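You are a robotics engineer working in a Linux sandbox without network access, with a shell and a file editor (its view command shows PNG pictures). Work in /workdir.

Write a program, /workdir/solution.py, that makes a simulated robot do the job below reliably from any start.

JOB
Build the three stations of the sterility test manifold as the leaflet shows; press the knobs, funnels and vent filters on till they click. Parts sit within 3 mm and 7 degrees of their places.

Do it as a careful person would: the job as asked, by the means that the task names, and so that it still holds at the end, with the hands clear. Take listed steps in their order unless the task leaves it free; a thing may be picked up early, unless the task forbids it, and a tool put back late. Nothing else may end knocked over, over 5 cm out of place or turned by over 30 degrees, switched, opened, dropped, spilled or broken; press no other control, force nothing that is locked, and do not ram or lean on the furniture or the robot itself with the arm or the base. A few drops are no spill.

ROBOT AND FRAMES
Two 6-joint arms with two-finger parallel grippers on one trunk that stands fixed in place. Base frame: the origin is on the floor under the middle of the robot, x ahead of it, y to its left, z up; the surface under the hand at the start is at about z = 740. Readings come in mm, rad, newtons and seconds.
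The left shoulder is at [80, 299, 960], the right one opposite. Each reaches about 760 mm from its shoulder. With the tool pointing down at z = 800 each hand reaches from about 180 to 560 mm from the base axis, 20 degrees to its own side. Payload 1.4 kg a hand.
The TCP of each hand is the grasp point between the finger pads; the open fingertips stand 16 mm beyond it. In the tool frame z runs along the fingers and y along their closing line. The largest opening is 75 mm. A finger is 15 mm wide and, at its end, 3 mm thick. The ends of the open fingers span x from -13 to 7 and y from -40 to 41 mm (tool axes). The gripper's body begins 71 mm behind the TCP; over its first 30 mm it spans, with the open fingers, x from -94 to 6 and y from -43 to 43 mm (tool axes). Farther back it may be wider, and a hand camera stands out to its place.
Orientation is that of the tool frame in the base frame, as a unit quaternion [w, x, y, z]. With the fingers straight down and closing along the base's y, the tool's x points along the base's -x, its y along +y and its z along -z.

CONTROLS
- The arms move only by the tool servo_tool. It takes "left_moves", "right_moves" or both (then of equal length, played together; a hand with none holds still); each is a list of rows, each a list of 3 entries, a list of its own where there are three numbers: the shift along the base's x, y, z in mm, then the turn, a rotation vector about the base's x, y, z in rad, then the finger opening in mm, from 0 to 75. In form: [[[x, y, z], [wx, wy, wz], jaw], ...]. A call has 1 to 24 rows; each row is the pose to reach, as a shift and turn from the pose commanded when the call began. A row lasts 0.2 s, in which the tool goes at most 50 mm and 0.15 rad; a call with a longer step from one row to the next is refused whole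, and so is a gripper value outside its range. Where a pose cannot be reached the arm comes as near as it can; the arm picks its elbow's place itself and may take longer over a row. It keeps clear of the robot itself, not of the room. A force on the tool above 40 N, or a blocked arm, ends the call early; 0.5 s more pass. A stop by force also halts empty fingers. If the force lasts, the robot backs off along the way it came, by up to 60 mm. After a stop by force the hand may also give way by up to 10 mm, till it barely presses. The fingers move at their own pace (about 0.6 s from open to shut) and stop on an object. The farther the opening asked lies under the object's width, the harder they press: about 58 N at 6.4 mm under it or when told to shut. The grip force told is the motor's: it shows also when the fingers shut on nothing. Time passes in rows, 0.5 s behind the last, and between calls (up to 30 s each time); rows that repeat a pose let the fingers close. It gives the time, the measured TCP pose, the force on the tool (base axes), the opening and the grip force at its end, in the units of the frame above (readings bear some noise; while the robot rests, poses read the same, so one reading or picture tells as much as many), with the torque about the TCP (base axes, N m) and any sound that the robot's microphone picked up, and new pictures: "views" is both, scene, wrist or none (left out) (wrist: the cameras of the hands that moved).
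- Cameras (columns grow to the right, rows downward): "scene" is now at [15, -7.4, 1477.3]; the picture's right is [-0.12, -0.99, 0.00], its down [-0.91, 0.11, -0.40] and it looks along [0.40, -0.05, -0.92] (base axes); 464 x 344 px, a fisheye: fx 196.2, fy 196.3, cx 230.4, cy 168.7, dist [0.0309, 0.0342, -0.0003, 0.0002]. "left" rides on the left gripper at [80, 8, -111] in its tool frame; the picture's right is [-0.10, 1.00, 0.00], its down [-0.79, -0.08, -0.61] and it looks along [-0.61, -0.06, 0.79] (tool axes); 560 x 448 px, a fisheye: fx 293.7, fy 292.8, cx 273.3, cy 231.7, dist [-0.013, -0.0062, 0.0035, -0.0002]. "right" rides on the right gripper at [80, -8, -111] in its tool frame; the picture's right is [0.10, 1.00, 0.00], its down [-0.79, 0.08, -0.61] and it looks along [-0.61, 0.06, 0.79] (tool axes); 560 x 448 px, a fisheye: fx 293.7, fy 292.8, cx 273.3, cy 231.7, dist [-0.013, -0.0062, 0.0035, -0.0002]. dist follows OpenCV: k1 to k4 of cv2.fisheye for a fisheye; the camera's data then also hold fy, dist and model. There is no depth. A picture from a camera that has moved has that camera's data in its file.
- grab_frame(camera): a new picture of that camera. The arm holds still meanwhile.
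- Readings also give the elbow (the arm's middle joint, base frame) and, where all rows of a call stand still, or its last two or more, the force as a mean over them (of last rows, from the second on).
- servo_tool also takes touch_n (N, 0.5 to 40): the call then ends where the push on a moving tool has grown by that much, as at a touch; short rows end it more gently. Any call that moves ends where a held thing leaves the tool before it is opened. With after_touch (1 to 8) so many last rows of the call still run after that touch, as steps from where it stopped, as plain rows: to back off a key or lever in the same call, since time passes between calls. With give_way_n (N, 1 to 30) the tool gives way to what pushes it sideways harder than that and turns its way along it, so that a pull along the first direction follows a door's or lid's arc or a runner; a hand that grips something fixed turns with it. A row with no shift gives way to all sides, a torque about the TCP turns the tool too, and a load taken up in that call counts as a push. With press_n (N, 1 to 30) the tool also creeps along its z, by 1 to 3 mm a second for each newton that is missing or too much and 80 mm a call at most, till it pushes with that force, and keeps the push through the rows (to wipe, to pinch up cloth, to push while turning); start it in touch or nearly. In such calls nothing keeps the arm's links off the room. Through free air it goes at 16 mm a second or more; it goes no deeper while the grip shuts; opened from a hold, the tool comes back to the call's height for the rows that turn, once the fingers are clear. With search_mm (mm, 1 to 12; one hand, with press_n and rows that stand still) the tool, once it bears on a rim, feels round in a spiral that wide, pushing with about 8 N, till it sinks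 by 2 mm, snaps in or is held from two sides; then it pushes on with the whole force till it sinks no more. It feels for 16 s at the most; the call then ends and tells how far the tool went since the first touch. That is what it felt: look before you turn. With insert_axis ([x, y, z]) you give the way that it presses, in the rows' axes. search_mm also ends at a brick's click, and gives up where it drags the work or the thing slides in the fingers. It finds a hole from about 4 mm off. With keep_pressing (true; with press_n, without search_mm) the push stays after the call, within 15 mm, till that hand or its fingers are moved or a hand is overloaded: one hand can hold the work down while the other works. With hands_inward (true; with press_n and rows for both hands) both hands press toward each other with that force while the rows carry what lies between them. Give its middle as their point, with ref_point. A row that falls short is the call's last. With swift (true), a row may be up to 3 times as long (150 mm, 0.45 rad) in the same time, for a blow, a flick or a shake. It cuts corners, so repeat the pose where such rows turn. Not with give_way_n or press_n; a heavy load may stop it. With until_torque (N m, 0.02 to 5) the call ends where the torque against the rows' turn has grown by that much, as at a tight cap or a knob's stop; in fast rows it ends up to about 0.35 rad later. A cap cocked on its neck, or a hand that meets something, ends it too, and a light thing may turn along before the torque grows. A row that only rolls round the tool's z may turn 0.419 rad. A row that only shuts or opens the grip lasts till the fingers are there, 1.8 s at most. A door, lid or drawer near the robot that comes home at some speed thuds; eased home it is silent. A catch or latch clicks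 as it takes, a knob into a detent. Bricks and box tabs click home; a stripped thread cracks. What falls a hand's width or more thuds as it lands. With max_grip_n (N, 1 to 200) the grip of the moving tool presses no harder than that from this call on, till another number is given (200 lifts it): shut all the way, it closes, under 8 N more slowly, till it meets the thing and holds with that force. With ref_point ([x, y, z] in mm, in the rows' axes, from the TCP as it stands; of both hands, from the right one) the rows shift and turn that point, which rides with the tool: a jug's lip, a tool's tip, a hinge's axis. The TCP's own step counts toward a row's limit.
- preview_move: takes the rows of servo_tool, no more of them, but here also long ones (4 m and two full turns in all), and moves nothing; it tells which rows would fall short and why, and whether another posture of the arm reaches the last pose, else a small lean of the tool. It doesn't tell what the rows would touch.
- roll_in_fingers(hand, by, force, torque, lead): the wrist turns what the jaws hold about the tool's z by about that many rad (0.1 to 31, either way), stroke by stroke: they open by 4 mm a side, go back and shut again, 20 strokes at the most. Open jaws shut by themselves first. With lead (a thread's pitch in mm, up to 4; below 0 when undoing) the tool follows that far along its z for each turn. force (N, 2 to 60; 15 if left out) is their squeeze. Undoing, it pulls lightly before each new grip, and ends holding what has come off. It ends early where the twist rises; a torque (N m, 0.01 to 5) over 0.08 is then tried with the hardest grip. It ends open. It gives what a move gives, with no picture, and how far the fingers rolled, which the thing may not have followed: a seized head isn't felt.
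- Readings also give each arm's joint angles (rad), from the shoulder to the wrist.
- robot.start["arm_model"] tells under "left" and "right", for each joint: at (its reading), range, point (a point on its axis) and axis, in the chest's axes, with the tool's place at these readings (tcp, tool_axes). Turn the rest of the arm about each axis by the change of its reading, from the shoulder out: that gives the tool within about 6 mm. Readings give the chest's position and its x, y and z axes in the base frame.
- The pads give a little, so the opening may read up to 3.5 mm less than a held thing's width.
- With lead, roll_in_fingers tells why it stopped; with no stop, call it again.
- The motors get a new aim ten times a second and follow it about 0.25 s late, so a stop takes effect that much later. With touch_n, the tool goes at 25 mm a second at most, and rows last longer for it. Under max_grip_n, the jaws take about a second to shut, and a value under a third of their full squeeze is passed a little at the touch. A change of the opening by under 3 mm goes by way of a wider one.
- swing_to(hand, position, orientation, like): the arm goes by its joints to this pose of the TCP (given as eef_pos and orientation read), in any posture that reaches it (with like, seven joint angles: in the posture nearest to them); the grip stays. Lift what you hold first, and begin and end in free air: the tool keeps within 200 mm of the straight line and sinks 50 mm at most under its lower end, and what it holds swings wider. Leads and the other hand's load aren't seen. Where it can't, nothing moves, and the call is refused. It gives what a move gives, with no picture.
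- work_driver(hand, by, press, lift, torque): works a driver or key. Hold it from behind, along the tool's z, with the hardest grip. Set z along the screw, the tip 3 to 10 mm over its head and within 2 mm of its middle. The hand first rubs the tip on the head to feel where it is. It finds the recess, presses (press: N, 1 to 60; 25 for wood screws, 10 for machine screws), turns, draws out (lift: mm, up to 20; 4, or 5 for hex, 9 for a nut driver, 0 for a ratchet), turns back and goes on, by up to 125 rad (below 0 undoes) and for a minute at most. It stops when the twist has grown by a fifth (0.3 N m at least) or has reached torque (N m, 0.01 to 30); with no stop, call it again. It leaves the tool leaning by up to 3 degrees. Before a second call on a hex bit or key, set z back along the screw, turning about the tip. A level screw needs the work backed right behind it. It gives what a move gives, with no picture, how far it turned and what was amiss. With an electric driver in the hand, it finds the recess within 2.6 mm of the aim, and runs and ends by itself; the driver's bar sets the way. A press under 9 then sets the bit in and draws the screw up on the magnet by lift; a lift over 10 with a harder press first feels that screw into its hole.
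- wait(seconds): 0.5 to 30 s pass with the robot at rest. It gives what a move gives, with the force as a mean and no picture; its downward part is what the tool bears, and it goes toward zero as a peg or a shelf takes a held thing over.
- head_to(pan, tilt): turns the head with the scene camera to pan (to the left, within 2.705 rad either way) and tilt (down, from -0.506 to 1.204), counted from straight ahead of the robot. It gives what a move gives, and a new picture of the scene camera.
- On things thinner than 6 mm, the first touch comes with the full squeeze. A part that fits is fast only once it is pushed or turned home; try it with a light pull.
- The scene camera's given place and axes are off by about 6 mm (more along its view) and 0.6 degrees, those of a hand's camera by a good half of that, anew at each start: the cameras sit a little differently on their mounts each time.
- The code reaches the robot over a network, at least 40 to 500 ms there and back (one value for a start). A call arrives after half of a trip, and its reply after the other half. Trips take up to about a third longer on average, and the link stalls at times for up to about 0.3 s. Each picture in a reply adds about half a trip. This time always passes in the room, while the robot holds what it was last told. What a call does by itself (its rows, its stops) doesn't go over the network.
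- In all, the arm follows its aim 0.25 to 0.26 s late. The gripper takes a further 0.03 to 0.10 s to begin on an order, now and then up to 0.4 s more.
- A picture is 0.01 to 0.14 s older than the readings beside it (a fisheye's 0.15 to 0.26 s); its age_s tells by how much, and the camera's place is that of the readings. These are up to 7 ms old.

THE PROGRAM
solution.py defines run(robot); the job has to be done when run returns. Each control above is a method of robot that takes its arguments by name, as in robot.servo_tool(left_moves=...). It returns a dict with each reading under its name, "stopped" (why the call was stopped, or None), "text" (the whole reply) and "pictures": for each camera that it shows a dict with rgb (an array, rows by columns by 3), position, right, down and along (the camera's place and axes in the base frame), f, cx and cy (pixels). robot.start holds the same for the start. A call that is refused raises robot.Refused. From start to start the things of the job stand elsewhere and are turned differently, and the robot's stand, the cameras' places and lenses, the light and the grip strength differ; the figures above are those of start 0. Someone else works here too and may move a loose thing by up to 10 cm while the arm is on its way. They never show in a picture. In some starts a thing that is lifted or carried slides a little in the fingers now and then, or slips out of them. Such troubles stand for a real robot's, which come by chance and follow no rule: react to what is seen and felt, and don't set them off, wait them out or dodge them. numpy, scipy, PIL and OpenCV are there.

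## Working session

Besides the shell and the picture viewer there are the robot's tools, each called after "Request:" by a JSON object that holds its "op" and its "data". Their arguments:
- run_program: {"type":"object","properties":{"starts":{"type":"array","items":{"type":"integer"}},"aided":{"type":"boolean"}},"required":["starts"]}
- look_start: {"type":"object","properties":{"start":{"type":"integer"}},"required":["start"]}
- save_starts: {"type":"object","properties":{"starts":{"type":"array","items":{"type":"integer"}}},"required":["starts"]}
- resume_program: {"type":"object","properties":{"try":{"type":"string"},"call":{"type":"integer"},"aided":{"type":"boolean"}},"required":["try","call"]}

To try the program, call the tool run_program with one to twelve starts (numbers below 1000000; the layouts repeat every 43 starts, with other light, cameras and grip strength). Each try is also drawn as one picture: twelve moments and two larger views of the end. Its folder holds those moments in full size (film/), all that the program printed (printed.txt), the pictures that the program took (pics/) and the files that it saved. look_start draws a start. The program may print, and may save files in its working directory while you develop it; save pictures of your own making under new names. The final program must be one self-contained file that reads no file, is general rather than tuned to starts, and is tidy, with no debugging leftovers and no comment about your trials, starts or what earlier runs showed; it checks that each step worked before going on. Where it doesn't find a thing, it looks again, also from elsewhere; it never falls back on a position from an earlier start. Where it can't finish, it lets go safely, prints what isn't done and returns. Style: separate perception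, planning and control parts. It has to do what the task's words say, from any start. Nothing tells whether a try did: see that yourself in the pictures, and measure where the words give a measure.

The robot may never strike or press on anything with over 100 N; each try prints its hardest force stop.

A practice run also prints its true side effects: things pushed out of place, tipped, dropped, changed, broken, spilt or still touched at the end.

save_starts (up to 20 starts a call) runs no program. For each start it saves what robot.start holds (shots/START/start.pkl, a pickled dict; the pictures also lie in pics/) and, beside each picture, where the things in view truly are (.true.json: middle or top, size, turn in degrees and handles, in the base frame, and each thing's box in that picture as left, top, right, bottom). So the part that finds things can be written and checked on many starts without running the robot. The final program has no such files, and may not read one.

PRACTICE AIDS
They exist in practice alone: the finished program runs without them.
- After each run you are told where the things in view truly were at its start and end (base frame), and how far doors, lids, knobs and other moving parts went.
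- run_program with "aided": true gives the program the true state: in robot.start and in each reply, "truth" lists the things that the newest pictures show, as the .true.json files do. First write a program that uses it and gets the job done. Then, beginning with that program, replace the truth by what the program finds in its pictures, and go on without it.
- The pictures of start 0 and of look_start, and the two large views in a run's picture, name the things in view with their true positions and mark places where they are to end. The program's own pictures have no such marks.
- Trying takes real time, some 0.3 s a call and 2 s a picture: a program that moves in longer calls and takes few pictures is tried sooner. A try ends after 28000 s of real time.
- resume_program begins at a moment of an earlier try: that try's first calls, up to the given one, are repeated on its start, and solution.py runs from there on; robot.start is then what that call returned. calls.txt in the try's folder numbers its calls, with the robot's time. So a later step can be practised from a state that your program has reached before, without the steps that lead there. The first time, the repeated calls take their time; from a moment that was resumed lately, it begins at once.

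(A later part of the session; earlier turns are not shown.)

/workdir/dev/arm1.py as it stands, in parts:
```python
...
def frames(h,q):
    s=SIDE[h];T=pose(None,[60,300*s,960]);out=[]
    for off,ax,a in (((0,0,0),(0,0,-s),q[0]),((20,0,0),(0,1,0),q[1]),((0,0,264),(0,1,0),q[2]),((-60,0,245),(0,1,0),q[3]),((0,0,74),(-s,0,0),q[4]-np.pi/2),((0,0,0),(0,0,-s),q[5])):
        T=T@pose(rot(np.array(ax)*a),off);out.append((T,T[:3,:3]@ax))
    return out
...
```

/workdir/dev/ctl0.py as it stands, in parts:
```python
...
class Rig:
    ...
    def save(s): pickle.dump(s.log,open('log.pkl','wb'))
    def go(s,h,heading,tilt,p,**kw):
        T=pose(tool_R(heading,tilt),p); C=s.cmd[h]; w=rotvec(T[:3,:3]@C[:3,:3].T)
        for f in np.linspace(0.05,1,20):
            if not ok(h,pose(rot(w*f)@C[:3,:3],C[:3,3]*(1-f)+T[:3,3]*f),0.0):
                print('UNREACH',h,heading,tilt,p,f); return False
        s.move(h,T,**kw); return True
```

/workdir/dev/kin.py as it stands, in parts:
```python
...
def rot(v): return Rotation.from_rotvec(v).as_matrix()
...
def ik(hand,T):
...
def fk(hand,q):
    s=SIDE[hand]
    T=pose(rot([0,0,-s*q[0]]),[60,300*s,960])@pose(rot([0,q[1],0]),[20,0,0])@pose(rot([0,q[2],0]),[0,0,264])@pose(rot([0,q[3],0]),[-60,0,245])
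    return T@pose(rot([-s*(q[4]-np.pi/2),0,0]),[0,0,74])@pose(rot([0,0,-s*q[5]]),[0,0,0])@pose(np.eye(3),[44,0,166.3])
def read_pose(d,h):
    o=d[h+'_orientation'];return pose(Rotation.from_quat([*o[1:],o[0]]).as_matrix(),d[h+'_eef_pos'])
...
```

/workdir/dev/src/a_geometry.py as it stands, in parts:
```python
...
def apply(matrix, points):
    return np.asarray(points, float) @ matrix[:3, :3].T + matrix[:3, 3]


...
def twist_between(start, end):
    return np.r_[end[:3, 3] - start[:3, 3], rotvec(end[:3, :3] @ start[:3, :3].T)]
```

Request:
{"op": "run_program", "data": {"starts": [0,2], "aided": true}}

```text
start 0: the program ran to its end; ended at 88 s after 74 calls; force stops 0; side effects: test bar is still touched; picture: runs/007_start0/film.png
truly, at the start (base frame, mm): filter manifold middle [462.0, 12.0, 766.0], turned 81.0 degrees; filter base middle [289.0, 250.0, 764.0], turned 24.0 degrees; membrane disc middle [330.0, 122.0, 747.0], turned -177.0 degrees; funnel lid middle [256.0, -85.0, 752.0], turned 94.0 degrees; filter base middle [250.0, 398.0, 758.0], turned -163.0 degrees; membrane disc middle [551.0, 263.0, 750.0], turned -40.0 degrees; funnel lid middle [588.0, -279.0, 752.0], turned 76.0 degrees; filter base middle [527.0, 191.0, 765.0], turned -84.0 degrees; membrane disc middle [587.0, 337.0, 747.0], turned 16.0 degrees; funnel lid middle [328.0, -232.0, 758.0], turned -134.0 degrees; valve knob middle [355.0, 337.0, 761.0], turned -54.0 degrees; filter funnel middle [402.0, -413.0, 778.0], turned 78.0 degrees; vent filter middle [271.0, -402.0, 752.0], turned -69.0 degrees; valve knob middle [334.0, -56.0, 755.0], turned -35.0 degrees; filter funnel middle [472.0, -321.0, 780.0], turned 95.0 degrees; vent filter middle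 [245.0, 7.0, 752.0], turned -57.0 degrees
truly, at the end (base frame, mm): filter manifold middle [462.0, 12.0, 766.0], turned 81.0 degrees; filter base middle [289.0, 250.0, 764.0], turned 24.0 degrees; membrane disc middle [330.0, 122.0, 747.0], turned -177.0 degrees; funnel lid middle [256.0, -85.0, 752.0], turned 94.0 degrees; membrane disc middle [551.0, 263.0, 750.0], turned -40.0 degrees; funnel lid middle [588.0, -279.0, 752.0], turned 76.0 degrees; filter base middle [527.0, 191.0, 765.0], turned -84.0 degrees; membrane disc middle [587.0, 337.0, 747.0], turned 16.0 degrees; funnel lid middle [328.0, -232.0, 758.0], turned -134.0 degrees; filter funnel middle [402.0, -413.0, 778.0], turned 78.0 degrees; vent filter middle [271.0, -402.0, 752.0], turned -69.0 degrees; valve knob middle [334.0, -56.0, 755.0], turned -35.0 degrees; filter funnel middle [472.0, -321.0, 780.0], turned 95.0 degrees; vent filter middle [245.0, 7.0, 752.0], turned -57.0 degrees; valve knob middle [426.0, 376.0, 761.0], turned -177.0 degrees; filter funnel middle [240.0, -187.0, 774.0], turned -171.0 degrees

start 2: the program ran to its end; ended at 91 s after 74 calls; force stops 0; side effects: test bar is still touched; picture: runs/007_start2/film.png
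truly, at the start (base frame, mm): filter manifold middle [510.0, 9.0, 766.0], turned -84.0 degrees; filter base middle [358.0, 254.0, 764.0], turned -87.0 degrees; membrane disc middle [420.0, 443.0, 747.0], turned -131.0 degrees; funnel lid middle [552.0, -273.0, 758.0], turned 121.0 degrees; filter base middle [651.0, 287.0, 758.0], turned -37.0 degrees; membrane disc middle [288.0, 298.0, 747.0], turned 167.0 degrees; funnel lid middle [652.0, -475.0, 752.0], turned -151.0 degrees; filter base middle [511.0, 208.0, 765.0], turned 80.0 degrees; membrane disc middle [338.0, 94.0, 747.0], turned -7.0 degrees; funnel lid middle [404.0, -329.0, 758.0], turned 105.0 degrees; valve knob middle [692.0, 396.0, 755.0], turned 55.0 degrees; filter funnel middle [342.0, -13.0, 774.0], turned 127.0 degrees; vent filter middle [300.0, -290.0, 752.0], turned -141.0 degrees; valve knob middle [358.0, 327.0, 761.0], turned -47.0 degrees; filter funnel middle [640.0, -337.0, 774.0], turned -85.0 degrees; vent filter middle [509.0, -173.0, 758.0], turned -48.0 degrees
truly, at the end (base frame, mm): filter manifold middle [510.0, 9.0, 766.0], turned -84.0 degrees; filter base middle [358.0, 254.0, 764.0], turned -87.0 degrees; membrane disc middle [420.0, 443.0, 747.0], turned -131.0 degrees; funnel lid middle [552.0, -273.0, 758.0], turned 121.0 degrees; filter base middle [651.0, 287.0, 758.0], turned -37.0 degrees; funnel lid middle [652.0, -475.0, 752.0], turned -151.0 degrees; filter base middle [511.0, 208.0, 765.0], turned 80.0 degrees; membrane disc middle [338.0, 94.0, 747.0], turned -7.0 degrees; funnel lid middle [404.0, -329.0, 758.0], turned 105.0 degrees; valve knob middle [692.0, 396.0, 755.0], turned 55.0 degrees; filter funnel middle [342.0, -13.0, 774.0], turned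 127.0 degrees; vent filter middle [300.0, -290.0, 752.0], turned -141.0 degrees; filter funnel middle [640.0, -337.0, 774.0], turned -85.0 degrees; vent filter middle [509.0, -173.0, 758.0], turned -48.0 degrees; filter funnel middle [399.0, -478.0, 774.0], turned -58.0 degrees; vent filter middle [556.0, -477.0, 752.0], turned 58.0 degrees
```

```bash
cd /workdir/dev; tail -29 ../runs/007_start0/dbg.txt | cut -c1-330; cat > s1.py <<'E'
from arm1 import *
for run in ['007_start0','007_start2']:
    L=pickle.load(open(f'/workdir/runs/{run}/log.pkl','rb'))
    D=[d for k,d in L if k=='stair'];h='left'
    qc=np.array([kin.ik(h,d['cmd']) for d in D]);q=np.array([np.delete(d[h+'_joint angles'],2) for d in D])
    for j in range(6): print(j,' '.join('%3d'%round(x) for x in (qc-q)[:,j]*1e3))
E
python3 s1.py; tail -29 ../runs/007_start2/dbg.txt | cut -c1-130
```

```text
left t 43.4 cmd [480.6  52.6 798. ] err [1.5 0.1 4.6] [-0.3 -0.3 -0.2] F [-6.5, 3.5, 0.8] w 0.0 None
left t 44.7 cmd [480.6  52.6 790. ] err [ 1.  -0.8  3.9] [-0.1 -0.1 -0.2] F [-0.1, 0.8, 1.1] w 0.0 None
left t 46.1 cmd [480.6  52.6 786. ] err [ 1.3 -0.6  4.7] [-0.2 -0.2 -0.1] F [-0.5, -0.5, 1.3] w 0.0 None
left t 47.4 cmd [480.6  52.6 782. ] err [ 1.6 -0.6  8.2] [-0.2 -0.2 -0.1] F [0.2, -0.1, 1.8] w 0.0 None
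left t 48.6 cmd [480.6  52.6 778. ] err [ 1.8 -0.4 12. ] [-0.2 -0.2 -0.1] F [0.3, -0.8, 5.4] w 0.0 None
left t 49.9 cmd [480.6  52.6 774. ] err [ 1.8 -0.5 15.5] [-0.2 -0.2 -0.1] F [-1.2, 0.9, 7.1] w 0.0 None
left t 51.2 cmd [480.6  52.6 770. ] err [ 1.2 -1.3 19.3] [-0.3 -0.2 -0.2] F [-1.5, 0.8, 8.7] w 0.0 None
left t 52.6 cmd [480.6  52.6 766. ] err [ 1.3 -1.2 23. ] [-0.2 -0.2 -0.1] F [-0.8, 0.4, 9.7] w 0.0 None
left t 53.9 cmd [480.6  52.6 762. ] err [ 1.7 -0.9 26.7] [-0.2 -0.2 -0.1] F [-0.8, 0.7, 11.3] w 0.0 None
left t 55.2 cmd [480.6  52.6 758. ] err [ 1.7 -1.  30.3] [-0.3 -0.3 -0.1] F [-5.2, 2.7, 13.3] w 0.0 None
left t 56.4 cmd [480.6  52.6 754. ] err [ 1.3 -1.2 33.9] [-0.3 -0.3 -0.1] F [-3.3, 2.1, 14.7] w 0.0 None
left t 57.6 cmd [480.6  52.6 750. ] err [ 1.6 -0.8 37.6] [-0.3 -0.3 -0.1] F [-4.5, 2.9, 16.8] w 0.0 None
left t 59.1 cmd [480.6  52.6 758. ] err [ 1.4 -1.  30.2] [-0.3 -0.3 -0.1] F [-3.6, 1.9, 12.3] w 0.0 None
left t 60.3 cmd [480.6  52.6 768. ] err [ 1.3 -1.  20.9] [-0.3 -0.3 -0.1] F [-2.6, 1.5, 8.8] w 0.0 None
left t 61.6 cmd [480.6  52.6 778. ] err [ 1.6 -0.4 12. ] [-0.4 -0.3 -0.1] F [0.2, -0.2, 4.3] w 0.0 None
left t 62.8 cmd [480.6  52.6 788. ] err [ 1.1 -0.3  2.5] [-0.4 -0.3 -0.1] F [-1.6, 0.1, 0.2] w 0.0 None
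left t 64.1 cmd [480.6  52.6 798. ] err [-2.1  1.4 -4.3] [ 0.2  0.7 -0.1] F [4.4, -3.0, -2.5] w 0.0 None
press 67.8 [482.8, 51.2, 788.0] [-4.0, 2.3, 15.8] [-2.53, 1.44, 11.7] None {"left joints allow a turn about the tool's z of": [2.094, -2.094]}
still 69.0 [482.8, 51.2, 788.0] [-2.7, 2.3, 15.9] [-3.78, 2.03, 15.32] None {"left joints allow a turn about the tool's z of": [2.094, -2.094]}
up 70.3 [483.0, 51.7, 789.0] [-2.4, 0.7, 9.6] [-2.11, 0.83, 7.55] None {"left joints allow a turn about the tool's z of": [2.094, -2.094]}
press30 73.9 [482.9, 50.6, 785.2] [-11.5, 6.6, 30.6] [-10.28, 5.88, 24.02] None {"left joints allow a turn about the tool's z of": [2.094, -2.094]}
still 75.2 [483.1, 51.1, 785.2] [-11.6, 7.6, 29.4] [-12.76, 7.07, 29.67] None {"left joints allow a turn about the tool's z of": [2.094, -2.094]}
up 76.4 [482.7, 51.0, 787.7] [-3.7, 2.8, 17.0] [-2.89, 1.27, 16.42] None {"left joints allow a turn about the tool's z of": [2.094, -2.094]}
touch 77.5 [480.6, 53.1, 790.4] [0.2, -0.2, 1.0] None stopped in row 2 (left hand): the force on the tool changed by as much as was asked; the commanded pose now lies on the row's line, as far along as the tool got {"left joints allow a turn about the tool's z of": [2.094, -2.094], 'stopped in row 2 (left hand)': "the force on t
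still 78.7 [480.6, 53.0, 790.4] [-0.4, -1.1, 2.0] [0.61, -0.49, 1.66] None {"left joints allow a turn about the tool's z of": [2.094, -2.094]}
up 80.0 [479.1, 53.8, 809.6] [-0.2, 0.4, -0.5] [0.11, 0.33, -2.52] None {"left joints allow a turn about the tool's z of": [2.094, -2.094]}
hard 85.0 [484.4, 50.5, 786.4] [-10.2, 4.6, 24.3] None None {"left joints allow a turn about the tool's z of": [2.094, -2.094]}
still 86.3 [484.4, 50.6, 786.4] [-9.8, 5.6, 25.2] [-9.99, 5.49, 24.62] None {"left joints allow a turn about the tool's z of": [2.094, -2.094]}
up 87.5 [484.7, 51.2, 788.3] [-3.7, 1.2, 12.6] [-4.65, 1.98, 12.51] None {"left joints allow a turn about the tool's z of": [2.094, -2.094]}
0   1   2   2   3   4   5   6   3   4   2   3   4   6   4   3   4   3   2   1   0  -1   2   1   1   0  -1  -2  -3  -4  -5  -2  -3  -4  -5  -3  -4  -5  -2
1   4   6   4   5   7   8   5   6   7   3   4   6   7   1   3   4   3   1  -1  -4  -4  -7  -7  -7  -8  -8  -9 -11 -10 -11  -8  -9 -11  -8  -6  -8  -9  -9
2   2   0   2   0  -2  -4   2   0  -2   3   1  -1  -3   6   4   2   4   6  10  12  15  17  19   4   6   8   8   8   7   9   6   8  10   6   3   5   7   9
3  -1   1  -6  -4  -2   0  -3  -1   1  -6  -4  -2   2  -9  -7  -5  -7  -9 -11 -13 -15 -17 -19  -3  -5  -7  -6  -4  -6  -8  -7  -9 -11  -9  -6  -8 -10 -10
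4   0   2   2   4   6   8   3   5   7   2   4   6   8   5   7   9   7   5   3   1   1  -1  -3  -2  -5  -7  -4  -6  -8 -10  -5  -7  -9  -6  -6  -8 -10  -5
5   0   2   2   6   8  10   3   5   7   2   4   6   8   3   5   7   5   3   1  -1   4   2   0   4   2  -2   1  -1  -3  -5   0  -2  -4   1  -1  -1  -5   3
0  -1   0  -1   0   1   0   1   1   0   1   2   3   0   1   1   0  -1  -2  -3  -4  -5  -3  -4  -3  -4  -3  -4  -3  -3  -4  -3  -4  -5  -3  -4  -5  -4  -3
1   3   4   6   2   5   1   1   3   2   3   5   6   8   9  10   8   1   0   3  -1  -2  -4  -5  -3  -6  -7  -9 -12 -13 -12 -14 -16 -17  -4  -6  -7  -9 -10
2   0  -2  -5   0  -2   8   4   0   5   2   0  -2  -4  -8 -10  -5   6  13   3   3   0   3   5  -1   2   6   6  14  16  12  16  18  20  -4  -4  -2   0   4
3   3   5   9   2   4  -3  -1   1  -4   0   2   4   3   5   8   2  -4  -9   1  -1  -1  -3  -5   0  -4  -6  -8 -12 -14 -11 -14 -16 -18   6   4   2   0  -2
4  -3  -1  -3   1   1   0   2   4   0   2   4   6   2   4   6   2   0  -2  -4  -6  -6  -8 -10  -7  -9  -9  -4  -4  -6  -1  -3  -5  -7  -4  -8 -10  -5  -7
5  -7  -5  -5  -3  -1   1   5   5   2   4   6   8   3   5   5   2   0  -2  -4  -6  -3  -5  -7  -2  -4  -4  -2  -4  -5  -3  -3  -5  -7  -3  -5  -7  -3  -4
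left t 45.3 cmd [502.6 -35.  798. ] err [ 1.2 -1.   4.8] [-0.2 -0.1 -0.4] F [-4.2, 3.6, 1.6] w 0.0 None
left t 46.5 cmd [502.6 -35.  790. ] err [ 1.7 -0.8  4.8] [-0.1  0.  -0.3] F [1.1, 0.2, 1.1] w 0.0 None
left t 48.2 cmd [502.6 -35.  786. ] err [ 1.2 -1.   5.5] [-0.2 -0.1 -0.3] F [0.0, 0.1, 1.0] w 0.0 None
left t 49.5 cmd [502.6 -35.  782. ] err [ 0.6 -0.9  5.3] [-0.2 -0.1 -0.3] F [-0.6, 0.6, 0.8] w 0.0 None
left t 50.8 cmd [502.6 -35.  778. ] err [ 1.2 -0.7  4.9] [-0.1  0.  -0.3] F [0.0, 0.1, 0.7] w 0.0 None
left t 52.1 cmd [502.6 -35.  774. ] err [ 1.3 -1.3  6.6] [-0.2 -0.2 -0.3] F [-0.6, -0.2, 1.1] w 0.0 None
left t 53.4 cmd [502.6 -35.  770. ] err [ 1.3 -1.5 10.3] [-0.2 -0.2 -0.3] F [-1.5, 1.1, 3.2] w 0.0 None
left t 55.0 cmd [502.6 -35.  766. ] err [ 1.3 -1.4 14.1] [-0.2 -0.2 -0.3] F [-1.4, 1.2, 4.1] w 0.0 None
left t 56.3 cmd [502.6 -35.  762. ] err [ 1.1 -1.6 18. ] [-0.2 -0.2 -0.3] F [-1.3, -0.4, 6.3] w 0.0 None
left t 57.6 cmd [502.6 -35.  758. ] err [ 2.  -1.3 21.8] [-0.4 -0.3 -0.3] F [-0.6, -0.2, 7.5] w 0.0 None
left t 58.9 cmd [502.6 -35.  754. ] err [ 2.5 -1.8 25.5] [-0.5 -0.5 -0.4] F [-2.5, 1.6, 7.7] w 0.0 None
left t 60.2 cmd [502.6 -35.  750. ] err [ 3.4 -2.2 29.5] [-0.7 -0.6 -0.3] F [-3.2, 1.3, 8.5] w 0.0 None
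left t 61.8 cmd [502.6 -35.  758. ] err [ 3.5 -2.4 21.9] [-0.6 -0.7 -0.4] F [-1.0, 1.1, 6.9] w 0.0 None
left t 63.0 cmd [502.6 -35.  768. ] err [ 3.8 -2.2 12. ] [-0.7 -0.6 -0.3] F [-1.7, 1.6, 2.9] w 0.0 None
left t 64.3 cmd [502.6 -35.  778. ] err [ 2.5 -2.   2.4] [-0.5 -0.5 -0.3] F [-2.1, 1.7, 0.1] w 0.0 None
left t 65.7 cmd [502.6 -35.  788. ] err [-1.5  1.4 -6.7] [ 0.3  0.8 -0.4] F [1.2, 0.4, -0.9] w 0.0 None
left t 66.9 cmd [502.6 -35.  798. ] err [-1.2  1.1 -6. ] [ 0.3  0.5 -0.2] F [1.2, -0.2, -1.5] w 0.0 None
press 70.7 [509.8, -41.2, 778.6] [-2.4, 2.1, 12.4] [-2.74, 1.83, 8.61] None {"left joints allow a turn about the tool's z of": [2.
still 71.9 [510.5, -40.9, 778.7] [-5.4, 3.9, 12.4] [-4.59, 3.61, 11.47] None {"left joints allow a turn about the tool's z of": [2
up 73.2 [510.8, -40.7, 779.2] [-1.3, 0.6, 8.5] [-1.71, 1.17, 6.57] None {"left joints allow a turn about the tool's z of": [2.094,
press30 76.9 [514.3, -44.3, 776.8] [-17.0, 12.9, 28.0] [-13.72, 10.47, 21.14] None {"left joints allow a turn about the tool's z o
still 78.3 [514.3, -44.3, 776.8] [-15.9, 12.4, 27.8] [-16.89, 12.85, 28.02] None {"left joints allow a turn about the tool's z of"
up 79.5 [514.5, -44.0, 777.9] [-4.5, 3.0, 18.2] [-3.56, 2.38, 18.27] None {"left joints allow a turn about the tool's z of": [2.09
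touch 80.7 [513.7, -43.8, 779.9] [3.0, -1.9, 2.0] None stopped in row 2 (left hand): the force on the tool changed by as much as w
still 82.0 [513.7, -43.8, 779.9] [2.3, -2.4, 0.9] [2.63, -1.8, 1.12] None {"left joints allow a turn about the tool's z of": [2.09
up 83.3 [510.7, -41.6, 800.1] [0.2, 0.0, -0.9] [1.68, -0.91, -2.7] None {"left joints allow a turn about the tool's z of": [2.094,
hard 88.4 [515.3, -44.4, 777.4] [-15.9, 12.3, 20.5] None None {"left joints allow a turn about the tool's z of": [2.094, -2.094]}
still 89.7 [515.0, -44.8, 777.6] [-14.0, 10.9, 19.9] [-14.17, 10.7, 19.56] None {"left joints allow a turn about the tool's z of":
up 90.9 [515.3, -44.8, 778.8] [-6.4, 4.9, 8.5] [-7.77, 5.37, 8.06] None {"left joints allow a turn about the tool's z of": [2.094,
```

```bash
cd /workdir; cat > solution.py <<'E'
import sys,os; sys.path.insert(0,'/workdir/dev')
from ctl0 import *
def run(robot):
    g=Rig(robot); sys.stdout=open('dbg.txt','w');h='left'
    np.set_printoptions(precision=1,suppress=True,linewidth=200)
    k=int(os.getcwd().split('start')[-1])//43
    P=[[(350,480,740,0,10),(440,270,746,0,25),(440,270,746,-70,25),(440,270,746,0,0)],[(520,480,740,0,25),(600,480,740,0,35),(520,480,740,-50,30),(350,-150,740,0,30)]][k]
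    try:
        g.go('right',0,10,[330,-450,960])
        for n,(x,y,z,dh,tl) in enumerate(P):
            az=np.degrees(np.arctan2(y-300,x-60));p=np.array([x,y,z+16.]);Z=rot([0,0,np.radians(az)])
            if not g.go(h,az+dh,tl,p+[0,0,120],jaw=0): continue
            g.go(h,az+dh,tl,p+[0,0,25]);g.go(h,az+dh,tl,p+[0,0,-15],step=8)
            for d in ((0,0,-15),(-8,0,-35),(-15,0,-55),(-27,0,-55),(-3,0,-55),(-15,12,-55),(-15,-12,-55),(-15,0,-55),(-8,0,-35),(0,0,-15)):
                g.go(h,az+dh,tl,p+Z@d,step=10,hold=0);g.go(h,az+dh,tl,p+Z@d,hold=3);g.log[-1]=(f'p{n}',g.log[-1][1])
            g.go(h,az+dh,tl,p+[0,0,120])
    except robot.Refused as e: print('REFUSED',e)
    finally: g.save();sys.stdout.close();sys.stdout=sys.__stdout__
E
```

```text
(no output)
```

Request:
{"op": "run_program", "data": {"starts": [0,43], "aided": true}}

```text
start 0: the program ran to its end; ended at 133 s after 97 calls; force stops 1, the hardest at 40 N; side effects: none; picture: runs/008_start0/film.png
truly, at the start (base frame, mm): filter manifold middle [462.0, 12.0, 766.0], turned 81.0 degrees; filter base middle [289.0, 250.0, 764.0], turned 24.0 degrees; membrane disc middle [330.0, 122.0, 747.0], turned -177.0 degrees; funnel lid middle [256.0, -85.0, 752.0], turned 94.0 degrees; filter base middle [250.0, 398.0, 758.0], turned -163.0 degrees; membrane disc middle [551.0, 263.0, 750.0], turned -40.0 degrees; funnel lid middle [588.0, -279.0, 752.0], turned 76.0 degrees; filter base middle [527.0, 191.0, 765.0], turned -84.0 degrees; membrane disc middle [587.0, 337.0, 747.0], turned 16.0 degrees; funnel lid middle [328.0, -232.0, 758.0], turned -134.0 degrees; valve knob middle [355.0, 337.0, 761.0], turned -54.0 degrees; filter funnel middle [402.0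, -413.0, 778.0], turned 78.0 degrees; vent filter middle [271.0, -402.0, 752.0], turned -69.0 degrees; valve knob middle [334.0, -56.0, 755.0], turned -35.0 degrees; filter funnel middle [472.0, -321.0, 780.0], turned 95.0 degrees; vent filter middle [245.0, 7.0, 752.0], turned -57.0 degrees
truly, at the end (base frame, mm): filter manifold middle [462.0, 12.0, 766.0], turned 81.0 degrees; filter base middle [290.0, 249.0, 764.0], turned 24.0 degrees; membrane disc middle [330.0, 122.0, 747.0], turned -177.0 degrees; funnel lid middle [256.0, -85.0, 752.0], turned 94.0 degrees; filter base middle [250.0, 398.0, 758.0], turned -163.0 degrees; membrane disc middle [554.0, 263.0, 750.0], turned -39.0 degrees; funnel lid middle [588.0, -279.0, 752.0], turned 76.0 degrees; filter base middle [526.0, 192.0, 765.0], turned -84.0 degrees; membrane disc middle [587.0, 337.0, 747.0], turned 16.0 degrees; funnel lid middle [328.0, -232.0, 758.0], turned -134.0 degrees; valve knob middle [356.0, 336.0, 761.0], turned -54.0 degrees; filter funnel middle [402.0, -413.0, 778.0], turned 78.0 degrees; vent filter middle [271.0, -402.0, 752.0], turned -69.0 degrees; valve knob middle [334.0, -56.0, 755.0], turned -35.0 degrees; filter funnel middle [472.0, -321.0, 780.0], turned 95.0 degrees; vent filter middle [245.0, 7.0, 752.0], turned -57.0 degrees

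start 43: the program ran to its end; ended at 131 s after 97 calls; force stops 0; side effects: none; picture: runs/008_start43/film.png
truly, at the start (base frame, mm): filter manifold middle [462.0, 12.0, 766.0], turned 81.0 degrees; filter base middle [289.0, 250.0, 764.0], turned 24.0 degrees; membrane disc middle [330.0, 122.0, 747.0], turned -177.0 degrees; funnel lid middle [256.0, -85.0, 752.0], turned 94.0 degrees; filter base middle [249.0, 398.0, 758.0], turned -163.0 degrees; membrane disc middle [551.0, 263.0, 750.0], turned -40.0 degrees; funnel lid middle [589.0, -279.0, 752.0], turned 76.0 degrees; filter base middle [527.0, 191.0, 765.0], turned -84.0 degrees; membrane disc middle [586.0, 337.0, 747.0], turned 16.0 degrees; funnel lid middle [328.0, -232.0, 758.0], turned -134.0 degrees; valve knob middle [355.0, 337.0, 761.0], turned -54.0 degrees; filter funnel middle [402.0, -413.0, 778.0], turned 78.0 degrees; vent filter middle [272.0, -402.0, 752.0], turned -69.0 degrees; valve knob middle [334.0, -56.0, 755.0], turned -35.0 degrees; filter funnel middle [472.0, -321.0, 780.0], turned 95.0 degrees; vent filter middle [245.0, 7.0, 752.0], turned -57.0 degrees
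truly, at the end (base frame, mm): filter manifold middle [462.0, 12.0, 766.0], turned 81.0 degrees; filter base middle [289.0, 250.0, 764.0], turned 24.0 degrees; membrane disc middle [330.0, 122.0, 747.0], turned -177.0 degrees; funnel lid middle [256.0, -85.0, 752.0], turned 94.0 degrees; filter base middle [249.0, 398.0, 758.0], turned -163.0 degrees; membrane disc middle [551.0, 263.0, 750.0], turned -40.0 degrees; funnel lid middle [589.0, -279.0, 752.0], turned 76.0 degrees; filter base middle [527.0, 191.0, 765.0], turned -84.0 degrees; membrane disc middle [586.0, 337.0, 747.0], turned 16.0 degrees; funnel lid middle [328.0, -232.0, 758.0], turned -134.0 degrees; valve knob middle [355.0, 337.0, 761.0], turned -54.0 degrees; filter funnel middle [402.0, -413.0, 778.0], turned 78.0 degrees; vent filter middle [272.0, -402.0, 752.0], turned -69.0 degrees; valve knob middle [334.0, -56.0, 755.0], turned -35.0 degrees; filter funnel middle [472.0, -321.0, 780.0], turned 95.0 degrees; vent filter middle [245.0, 7.0, 752.0], turned -57.0 degrees
```

```bash
cd /workdir/dev; grep -n stopped ../runs/008_start0/dbg.txt | cut -c1-500; cat > s2.py <<'E'
from arm1 import *
E=[];h='left'
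for run in ['008_start0','008_start43']:
    L=pickle.load(open(f'/workdir/runs/{run}/log.pkl','rb'))
    for k,d in L:
        if d.get('stopped'): break
        if k[0]!='p': continue
        T=kin.read_pose(d,h);q=np.delete(d[h+'_joint angles'],2);Z=rot([0,0,q[0]])
        E.append(dict(k=run+k,q=q,dx=T[:3,3]-d['cmd'][:3,3],F=np.array(d['left_mean force']),Z=Z,dw=twist_between(d['cmd'],T)[3:]/DEG,p=T[:3,3],tq=d['left_torque']))
def comp(q,x):
    F=frames(h,q);T=kin.fk(h,q);jac=lambda p,k:np.array([np.cross(a,p-f[:3,3])*1e-3*(j<=k) for j,(f,a) in enumerate(F)]).T
    x=np.exp(x);M=np.diag(x[[0,0,0,1,1,1]])
    for k,m,c in ((1,x[2],(0,0,264)),(2,x[3],(-60,0,245)),(4,x[4],(0,0,40))):
        J=jac(apply(F[k][0],c),k);M=M+m*J.T@J
    J=jac(T[:3,3],5);return J@np.linalg.solve(M,J.T)/0.15
x0=np.log([.1,.1,.8,.6,1.2])
res=lambda x:np.r_[np.ravel([np.linalg.solve(comp(e['q'],x),e['dx'])-e['F'] for e in E]),(x-x0)]
r=least_squares(res,x0,loss='soft_l1');print(np.exp(r.x))
for i,e in enumerate(E):
    if i%10 in (0,2,3,4,5,8): print(e['k'][9:],e['p'],e['Z']@e['dx'],'F',e['Z']@e['F'],'model',e['Z']@np.linalg.solve(comp(e['q'],r.x),e['dx']),e['Z']@e['dw'])
    if i%10==9: print('   for 1N',e['Z']@comp(e['q'],r.x)[:,2])
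E
python3 s2.py
```

```text
33:left t 44.7 cmd [425.  271.2 707. ] err [16.  -1.  58.6] [ 0.  -1.6 -0.1] F [-1.0, 0.3, 5.0] w 0.1 stopped in row 3 (left hand): the force on the tool passed its limit at 40 N (the readings are from after the stop); the commanded pose is now the measured one
[0.44 0.06 0.29 0.04 0.45]
0p0 [351.6 481.9 755.8] [ 2.36  0.77 14.8 ] F [-3.31 -0.17 10.66] model [-1.56  0.13 10.36] [ 0.27 -0.34  0.01]
0p0 [349.  480.9 749.7] [14.63  1.27 48.7 ] F [-3.28  0.01 35.92] model [-4.82  0.13 34.7 ] [ 0.27 -1.18  0.04]
0p0 [347.3 480.  749.6] [24.71  1.39 48.6 ] F [-3.64  0.21 36.92] model [-4.46  0.21 34.86] [ 0.28 -3.22  0.1 ]
0p0 [350.4 481.2 749.4] [ 3.97  0.8  48.4 ] F [-5.97  0.06 34.79] model [-4.97  0.08 34.12] [ 0.37  0.83 -0.01]
0p0 [347.8 483.7 749.7] [14.86 -8.11 48.7 ] F [-3.79 -1.21 35.61] model [-4.64 -0.92 34.39] [-1.92 -1.12  0.1 ]
0p0 [351.1 482.2 754.4] [10.09  1.31 33.4 ] F [-5.16 -0.26 23.35] model [-3.33  0.1  23.52] [ 0.71 -1.67  0.33]
   for 1N [1.5  0.03 1.65]
0p1 [442.  270.2 764.2] [ 1.98  0.36 17.2 ] F [-5.48 -0.24 14.91] model [-5.24  0.06 13.61] [-0.03 -0.32 -0.07]
43p0 [521.  480.8 758.9] [ 1.22  0.38 17.9 ] F [-6.44  0.05  7.97] model [-3.52  0.05  8.29] [ 0.18 -0.42 -0.18]
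43p0 [521.  480.6 757.5] [ 9.15  0.2  36.5 ] F [-2.17 -0.13 16.12] model [-5.9   0.01 15.7 ] [ 0.19 -1.02 -0.16]
43p0 [520.8 480.1 755.9] [15.78 -0.18 54.9 ] F [-6.99 -0.05 24.4 ] model [-9.08 -0.07 23.82] [ 0.21 -2.24 -0.21]
43p0 [519.4 479.6 756.4] [26.3  -0.13 55.4 ] F [-6.95  0.04 22.16] model [-7.8  -0.06 22.26] [ 0.22 -4.75 -0.21]
43p0 [521.4 477.4 755.8] [15.24  9.27 54.8 ] F [-8.79  1.8  23.75] model [-9.38  1.22 23.86] [ 1.13 -2.53  0.36]
   for 1N [3.43 0.04 3.64]
43p0 [520.4 480.8 757.6] [ 8.66  0.61 36.6 ] F [-10.07  -0.28  14.64] model [-6.46  0.02 16.19] [ 0.4  -2.04  0.18]
43p1 [600.7 481.6 760.6] [ 1.17  1.3  19.6 ] F [-5.53  0.1   6.7 ] model [-5.    0.18  8.04] [ 0.16 -0.43 -0.01]
43p1 [600.4 481.5 759. ] [ 8.86  1.29 38.  ] F [-2.74  0.31 14.12] model [-7.91  0.17 14.04] [ 0.13 -1.27  0.02]
43p1 [600.1 481.7 757.5] [15.63  1.56 56.5 ] F [-8.69  0.42 21.32] model [-11.43   0.2   20.5 ] [ 0.21 -2.13  0.08]
43p1 [598.6 481.3 758. ] [26.09  1.64 57.  ] F [-7.55  0.2  18.41] model [-8.98  0.22 18.19] [ 0.24 -5.11  0.03]
43p1 [600.4 479.3 757.6] [15.05 11.36 56.6 ] F [-11.45   2.02  20.07] model [-11.87   1.33  20.84] [ 1.28 -2.57  0.8 ]
   for 1N [4.18 0.05 5.09]
43p1 [600.  482.2 759.2] [ 8.69  2.09 38.2 ] F [-12.93  -0.28  13.19] model [-8.32  0.19 14.37] [ 0.79 -2.    0.26]
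43p2 [522.4 480.7 758. ] [ 2.47 -0.41 17.  ] F [-3.13  0.2   6.37] model [-2.54  0.86  7.05] [-0.12 -0.54 -0.06]
43p2 [522.1 479.8 756.2] [ 9.77 -1.78 35.2 ] F [-2.43  1.86 13.52] model [-4.63  1.78 13.93] [-2.08 -1.88 -0.02]
43p2 [521.8 480.1 754.6] [16.59 -2.06 53.6 ] F [-5.19  3.62 21.58] model [-7.02  3.   21.2 ] [-2.8  -2.42  0.68]
43p2 [520.6 479.9 754.8] [27.38 -2.81 53.8 ] F [-5.04  2.94 20.27] model [-5.39  2.49 19.44] [-3.18 -4.68  0.6 ]
43p2 [522.3 478.6 754.9] [17.37  8.48 53.9 ] F [-6.93  5.59 22.08] model [-7.67  4.84 22.19] [-2.27 -2.46  1.89]
   for 1N [ 3.14 -0.67  3.66]
43p2 [522.1 479.6 756.2] [ 9.68 -1.96 35.2 ] F [-9.01  1.23 12.71] model [-4.76  1.78 14.04] [-2.08 -2.08  0.89]
43p3 [ 350.2 -151.9  765.2] [ 1.71 -0.86 24.2 ] F [-4.93 -0.38  9.45] model [-5.24 -0.16 10.12] [ 0.19 -0.4   0.03]
43p3 [ 349.6 -151.6  764.2] [ 9.13 -1.17 43.2 ] F [-3.65 -0.24 17.27] model [-8.15 -0.22 17.  ] [ 0.09 -1.42 -0.01]
43p3 [ 349.3 -151.3  763.1] [15.72 -1.24 62.1 ] F [-9.6  -0.4  24.86] model [-11.69  -0.24  24.3 ] [ 0.07 -2.37 -0.02]
43p3 [ 348.3 -150.2  763.3] [26.25 -1.44 62.3 ] F [-8.75 -0.52 22.77] model [-9.9  -0.25 22.36] [ 0.13 -4.95 -0.04]
43p3 [ 346.3 -153.4  763.2] [15.74  7.3  62.2 ] F [-11.98   1.29  24.74] model [-11.71   0.88  24.35] [ 0.78 -2.5   0.26]
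   for 1N [3.82 0.02 4.4 ]
43p3 [ 349.8 -151.4  764.2] [ 9.07 -0.89 43.2 ] F [-9.99 -0.49 16.29] model [-8.39 -0.19 17.21] [ 0.29 -1.84  0.09]
```

```bash
cd /workdir/dev; cat > s3.py <<'E'
from arm1 import *
h='left';X=[];Y=[];Q=[];R=[]
for run in ['008_start0','008_start43','007_start0','007_start2']:
    L=pickle.load(open(f'/workdir/runs/{run}/log.pkl','rb'))
    for k,d in L:
        if d.get('stopped'): break
        if 'left_mean force' not in d or 'cmd' not in d or k=='stair': continue
        q=np.delete(d[h+'_joint angles'],2);qc=kin.ik(h,d['cmd']);T=kin.fk(h,q)
        F=frames(h,q);J=np.array([np.r_[np.cross(a,T[:3,3]-f[:3,3])*1e-3,a] for f,a in F])
        X.append(q-qc);Y.append(J@np.r_[d[h+'_mean force'],d[h+'_torque']]);Q.append(q);R.append(run)
X=np.array(X);Y=np.array(Y)
for x,y,r in list(zip(X,Y,R))[::2]: print(r,(x*1e3).round(),y)
print(np.linalg.lstsq(X,Y,rcond=None)[0].T)
for j in range(6):
    c=X[:,j]@Y[:,j]/(X[:,j]@X[:,j]);print(j,c,np.std(Y[:,j]-c*X[:,j]))
E
python3 s3.py
```

```text
008_start0 [  0. -40. -10.  43.   5.   0.] [-0.01 -2.78 -0.41  0.9   0.03  0.  ]
008_start0 [  0. -84. -40. 107.   5.  -2.] [-0.05 -7.25 -3.56  0.51  0.09 -0.04]
008_start0 [  -2. -129.  -62.  136.    3.   -2.] [ -0.1  -10.68  -4.66   0.79   0.09  -0.  ]
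008_start0 [   8. -128.  -56.  164.  -33.   16.] [  0.4  -10.25  -4.19   1.2   -0.39   0.15]
008_start0 [   3. -132.  -49.  155.   16.    5.] [ -0.1  -10.06  -3.81   1.33   0.12   0.01]
008_start0 [  2. -45.  -3.  34.  10.   3.] [ 0.12 -2.2   0.37  1.24  0.04 -0.  ]
008_start0 [  0. -50. -12.  59.   0.  -2.] [ 0.07 -4.1  -0.88  0.59 -0.02  0.02]
008_start43 [  1. -39.  -6.  37.   2.  -3.] [ 0.19 -2.58  0.33  1.14 -0.02 -0.02]
008_start43 [  1. -67. -40.  90.   2.  -3.] [ 0.04 -6.91 -3.32 -0.24  0.05 -0.01]
008_start43 [   1. -108.  -40.   63.    2.   -3.] [-0.01 -8.79 -3.27  0.08  0.02 -0.02]
008_start43 [   9. -110.  -43.  116.  -27.   12.] [ 0.68 -9.42 -3.39  0.43 -0.34  0.14]
008_start43 [   3. -115.  -34.  102.   14.    2.] [ 0.13 -9.09 -2.72  0.78  0.04 -0.01]
008_start43 [  1. -41.  -1.  30.   7.   2.] [ 0.01 -1.85  0.85  1.32  0.03  0.07]
008_start43 [ -1. -41.  -2.  38.   2.  -2.] [-0.08 -2.52 -0.25  0.59  0.02  0.02]
008_start43 [  -1. -100.  -45.  107.    2.   -3.] [-0.24 -9.64 -3.67 -0.12  0.08 -0.02]
008_start43 [  -1. -114.  -22.  135.    3.   -2.] [-0.07 -8.69 -1.61  1.46  0.02 -0.01]
008_start43 [ -14. -106.  -28.   88.   17.  -15.] [-1.11 -8.42 -2.33  0.54  0.31 -0.14]
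008_start43 [  1. -75.  -6.  46.  14.  -2.] [ 0.05 -4.61  0.17  1.42  0.07  0.05]
008_start43 [  0. -35. -10.  35.  -1.  -1.] [-0.04 -2.5  -0.63  0.41 -0.13  0.08]
008_start43 [ -9. -68. -19.  52. -36.   5.] [-0.78 -5.81 -2.64 -0.11 -0.21  0.03]
008_start43 [-12. -95. -46.  49. -51.  20.] [-1.24 -8.33 -3.41 -0.04 -0.47  0.2 ]
008_start43 [ -4. -97. -35.  81. -81.  33.] [-0.54 -8.12 -3.29  0.17 -0.74  0.3 ]
008_start43 [ -11. -106.  -25.   75.  -40.   27.] [-0.84 -7.64 -2.25  0.84 -0.55  0.39]
008_start43 [ -3. -39.   6.   2. -13.   6.] [ 0.25 -0.98  1.29  1.4  -0.31  0.24]
008_start43 [  2. -51. -10.  53.   3.  -0.] [ 0.18 -3.79 -1.01  0.48 -0.05  0.04]
008_start43 [   4. -118.  -41.  116.    3.    2.] [  0.17 -10.54  -3.79   0.29   0.01   0.02]
008_start43 [   4. -130.  -23.  147.    2.    2.] [ 0.04 -9.87 -2.12  1.62  0.02  0.02]
008_start43 [ -10. -119.  -38.  114.    9.  -12.] [ -0.71 -10.08  -2.98   0.76   0.26  -0.08]
008_start43 [  4. -85. -17.  71.   5.   2.] [ 0.22 -6.26 -1.24  1.01 -0.03  0.03]
007_start0 [-1. -5. -7. 10. -4. -2.] [ 0.16 -0.13  0.23  0.27 -0.07 -0.03]
007_start0 [ -1. -14. -10.  18.  -4.  -2.] [-0.13 -1.37 -0.72 -0.06  0.06 -0.02]
007_start0 [ -1. -28. -17.  39.  -4.  -2.] [ 0.12 -2.86 -1.08  0.2   0.   -0.06]
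007_start0 [ -1. -44. -20.  60.  -4.  -2.] [-0.25 -4.84 -2.44 -0.18  0.09 -0.03]
007_start0 [ -1. -62. -23.  76.  -4.  -2.] [ 0.15 -5.71 -2.57  0.03 -0.02 -0.04]
007_start0 [ -1. -77. -26.  96.  -4.  -2.] [ 0.06 -6.72 -2.5   0.53  0.03 -0.03]
007_start0 [ -1. -42. -17.  51.  -4.  -2.] [ 0.03 -3.22 -1.09  0.38  0.02 -0.06]
007_start0 [-1. -5. -0. -1. -4. -2.] [ 0.08  0.55  0.74  0.39 -0.04 -0.01]
007_start2 [ -2.   3. -24.  19.  -5.  -5.] [ 0.11 -0.81 -0.87 -0.52 -0.07 -0.02]
007_start2 [  0.  -4. -14.  15.  -5.  -5.] [ 0.06 -0.89 -0.5  -0.08 -0.02 -0.03]
007_start2 [  0.  -5. -14.  15.  -5.  -5.] [ 0.12 -0.95 -0.54 -0.1  -0.03 -0.02]
007_start2 [  0. -18. -19.  33.  -5.  -5.] [-0.04 -2.48 -0.44  0.72  0.02 -0.03]
007_start2 [  0. -32. -24.  47.  -5.  -5.] [ 0.03 -3.87 -2.13 -0.37 -0.02 -0.  ]
007_start2 [ -2. -46. -29.  59.  -5.  -5.] [ 0.2  -4.07 -1.36  0.55 -0.05 -0.02]
007_start2 [ -2. -15. -18.  15.  -5.  -5.] [ 0.26 -0.56  0.35  0.62 -0.06 -0.01]
007_start2 [-2. 16. -7.  4. -5. -5.] [ 0.09  1.09  0.69  0.19 -0.05  0.02]
[[ 75.5   -0.43   3.41   0.34  -5.21 -13.95]
 [ -7.5   63.68  57.48   1.21   5.51  10.96]
 [ 10.31   0.27  80.65  -0.09 -14.63 -35.17]
 [ -1.9   -8.67  38.44  10.77  -1.42  -3.7 ]
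 [ -6.14   0.76  -1.13   0.33   8.23  -5.76]
 [  0.36  -0.75   0.85  -0.32  -1.49   7.65]]
0 74.199902521985 0.1633064838805324
1 81.13437818208169 0.8227747283257318
2 80.88718989994918 0.6185950561211208
3 6.60652862107866 0.5704927426637091
4 9.704370267210257 0.07426302469195144
5 10.829808040523341 0.040619557685550284
```

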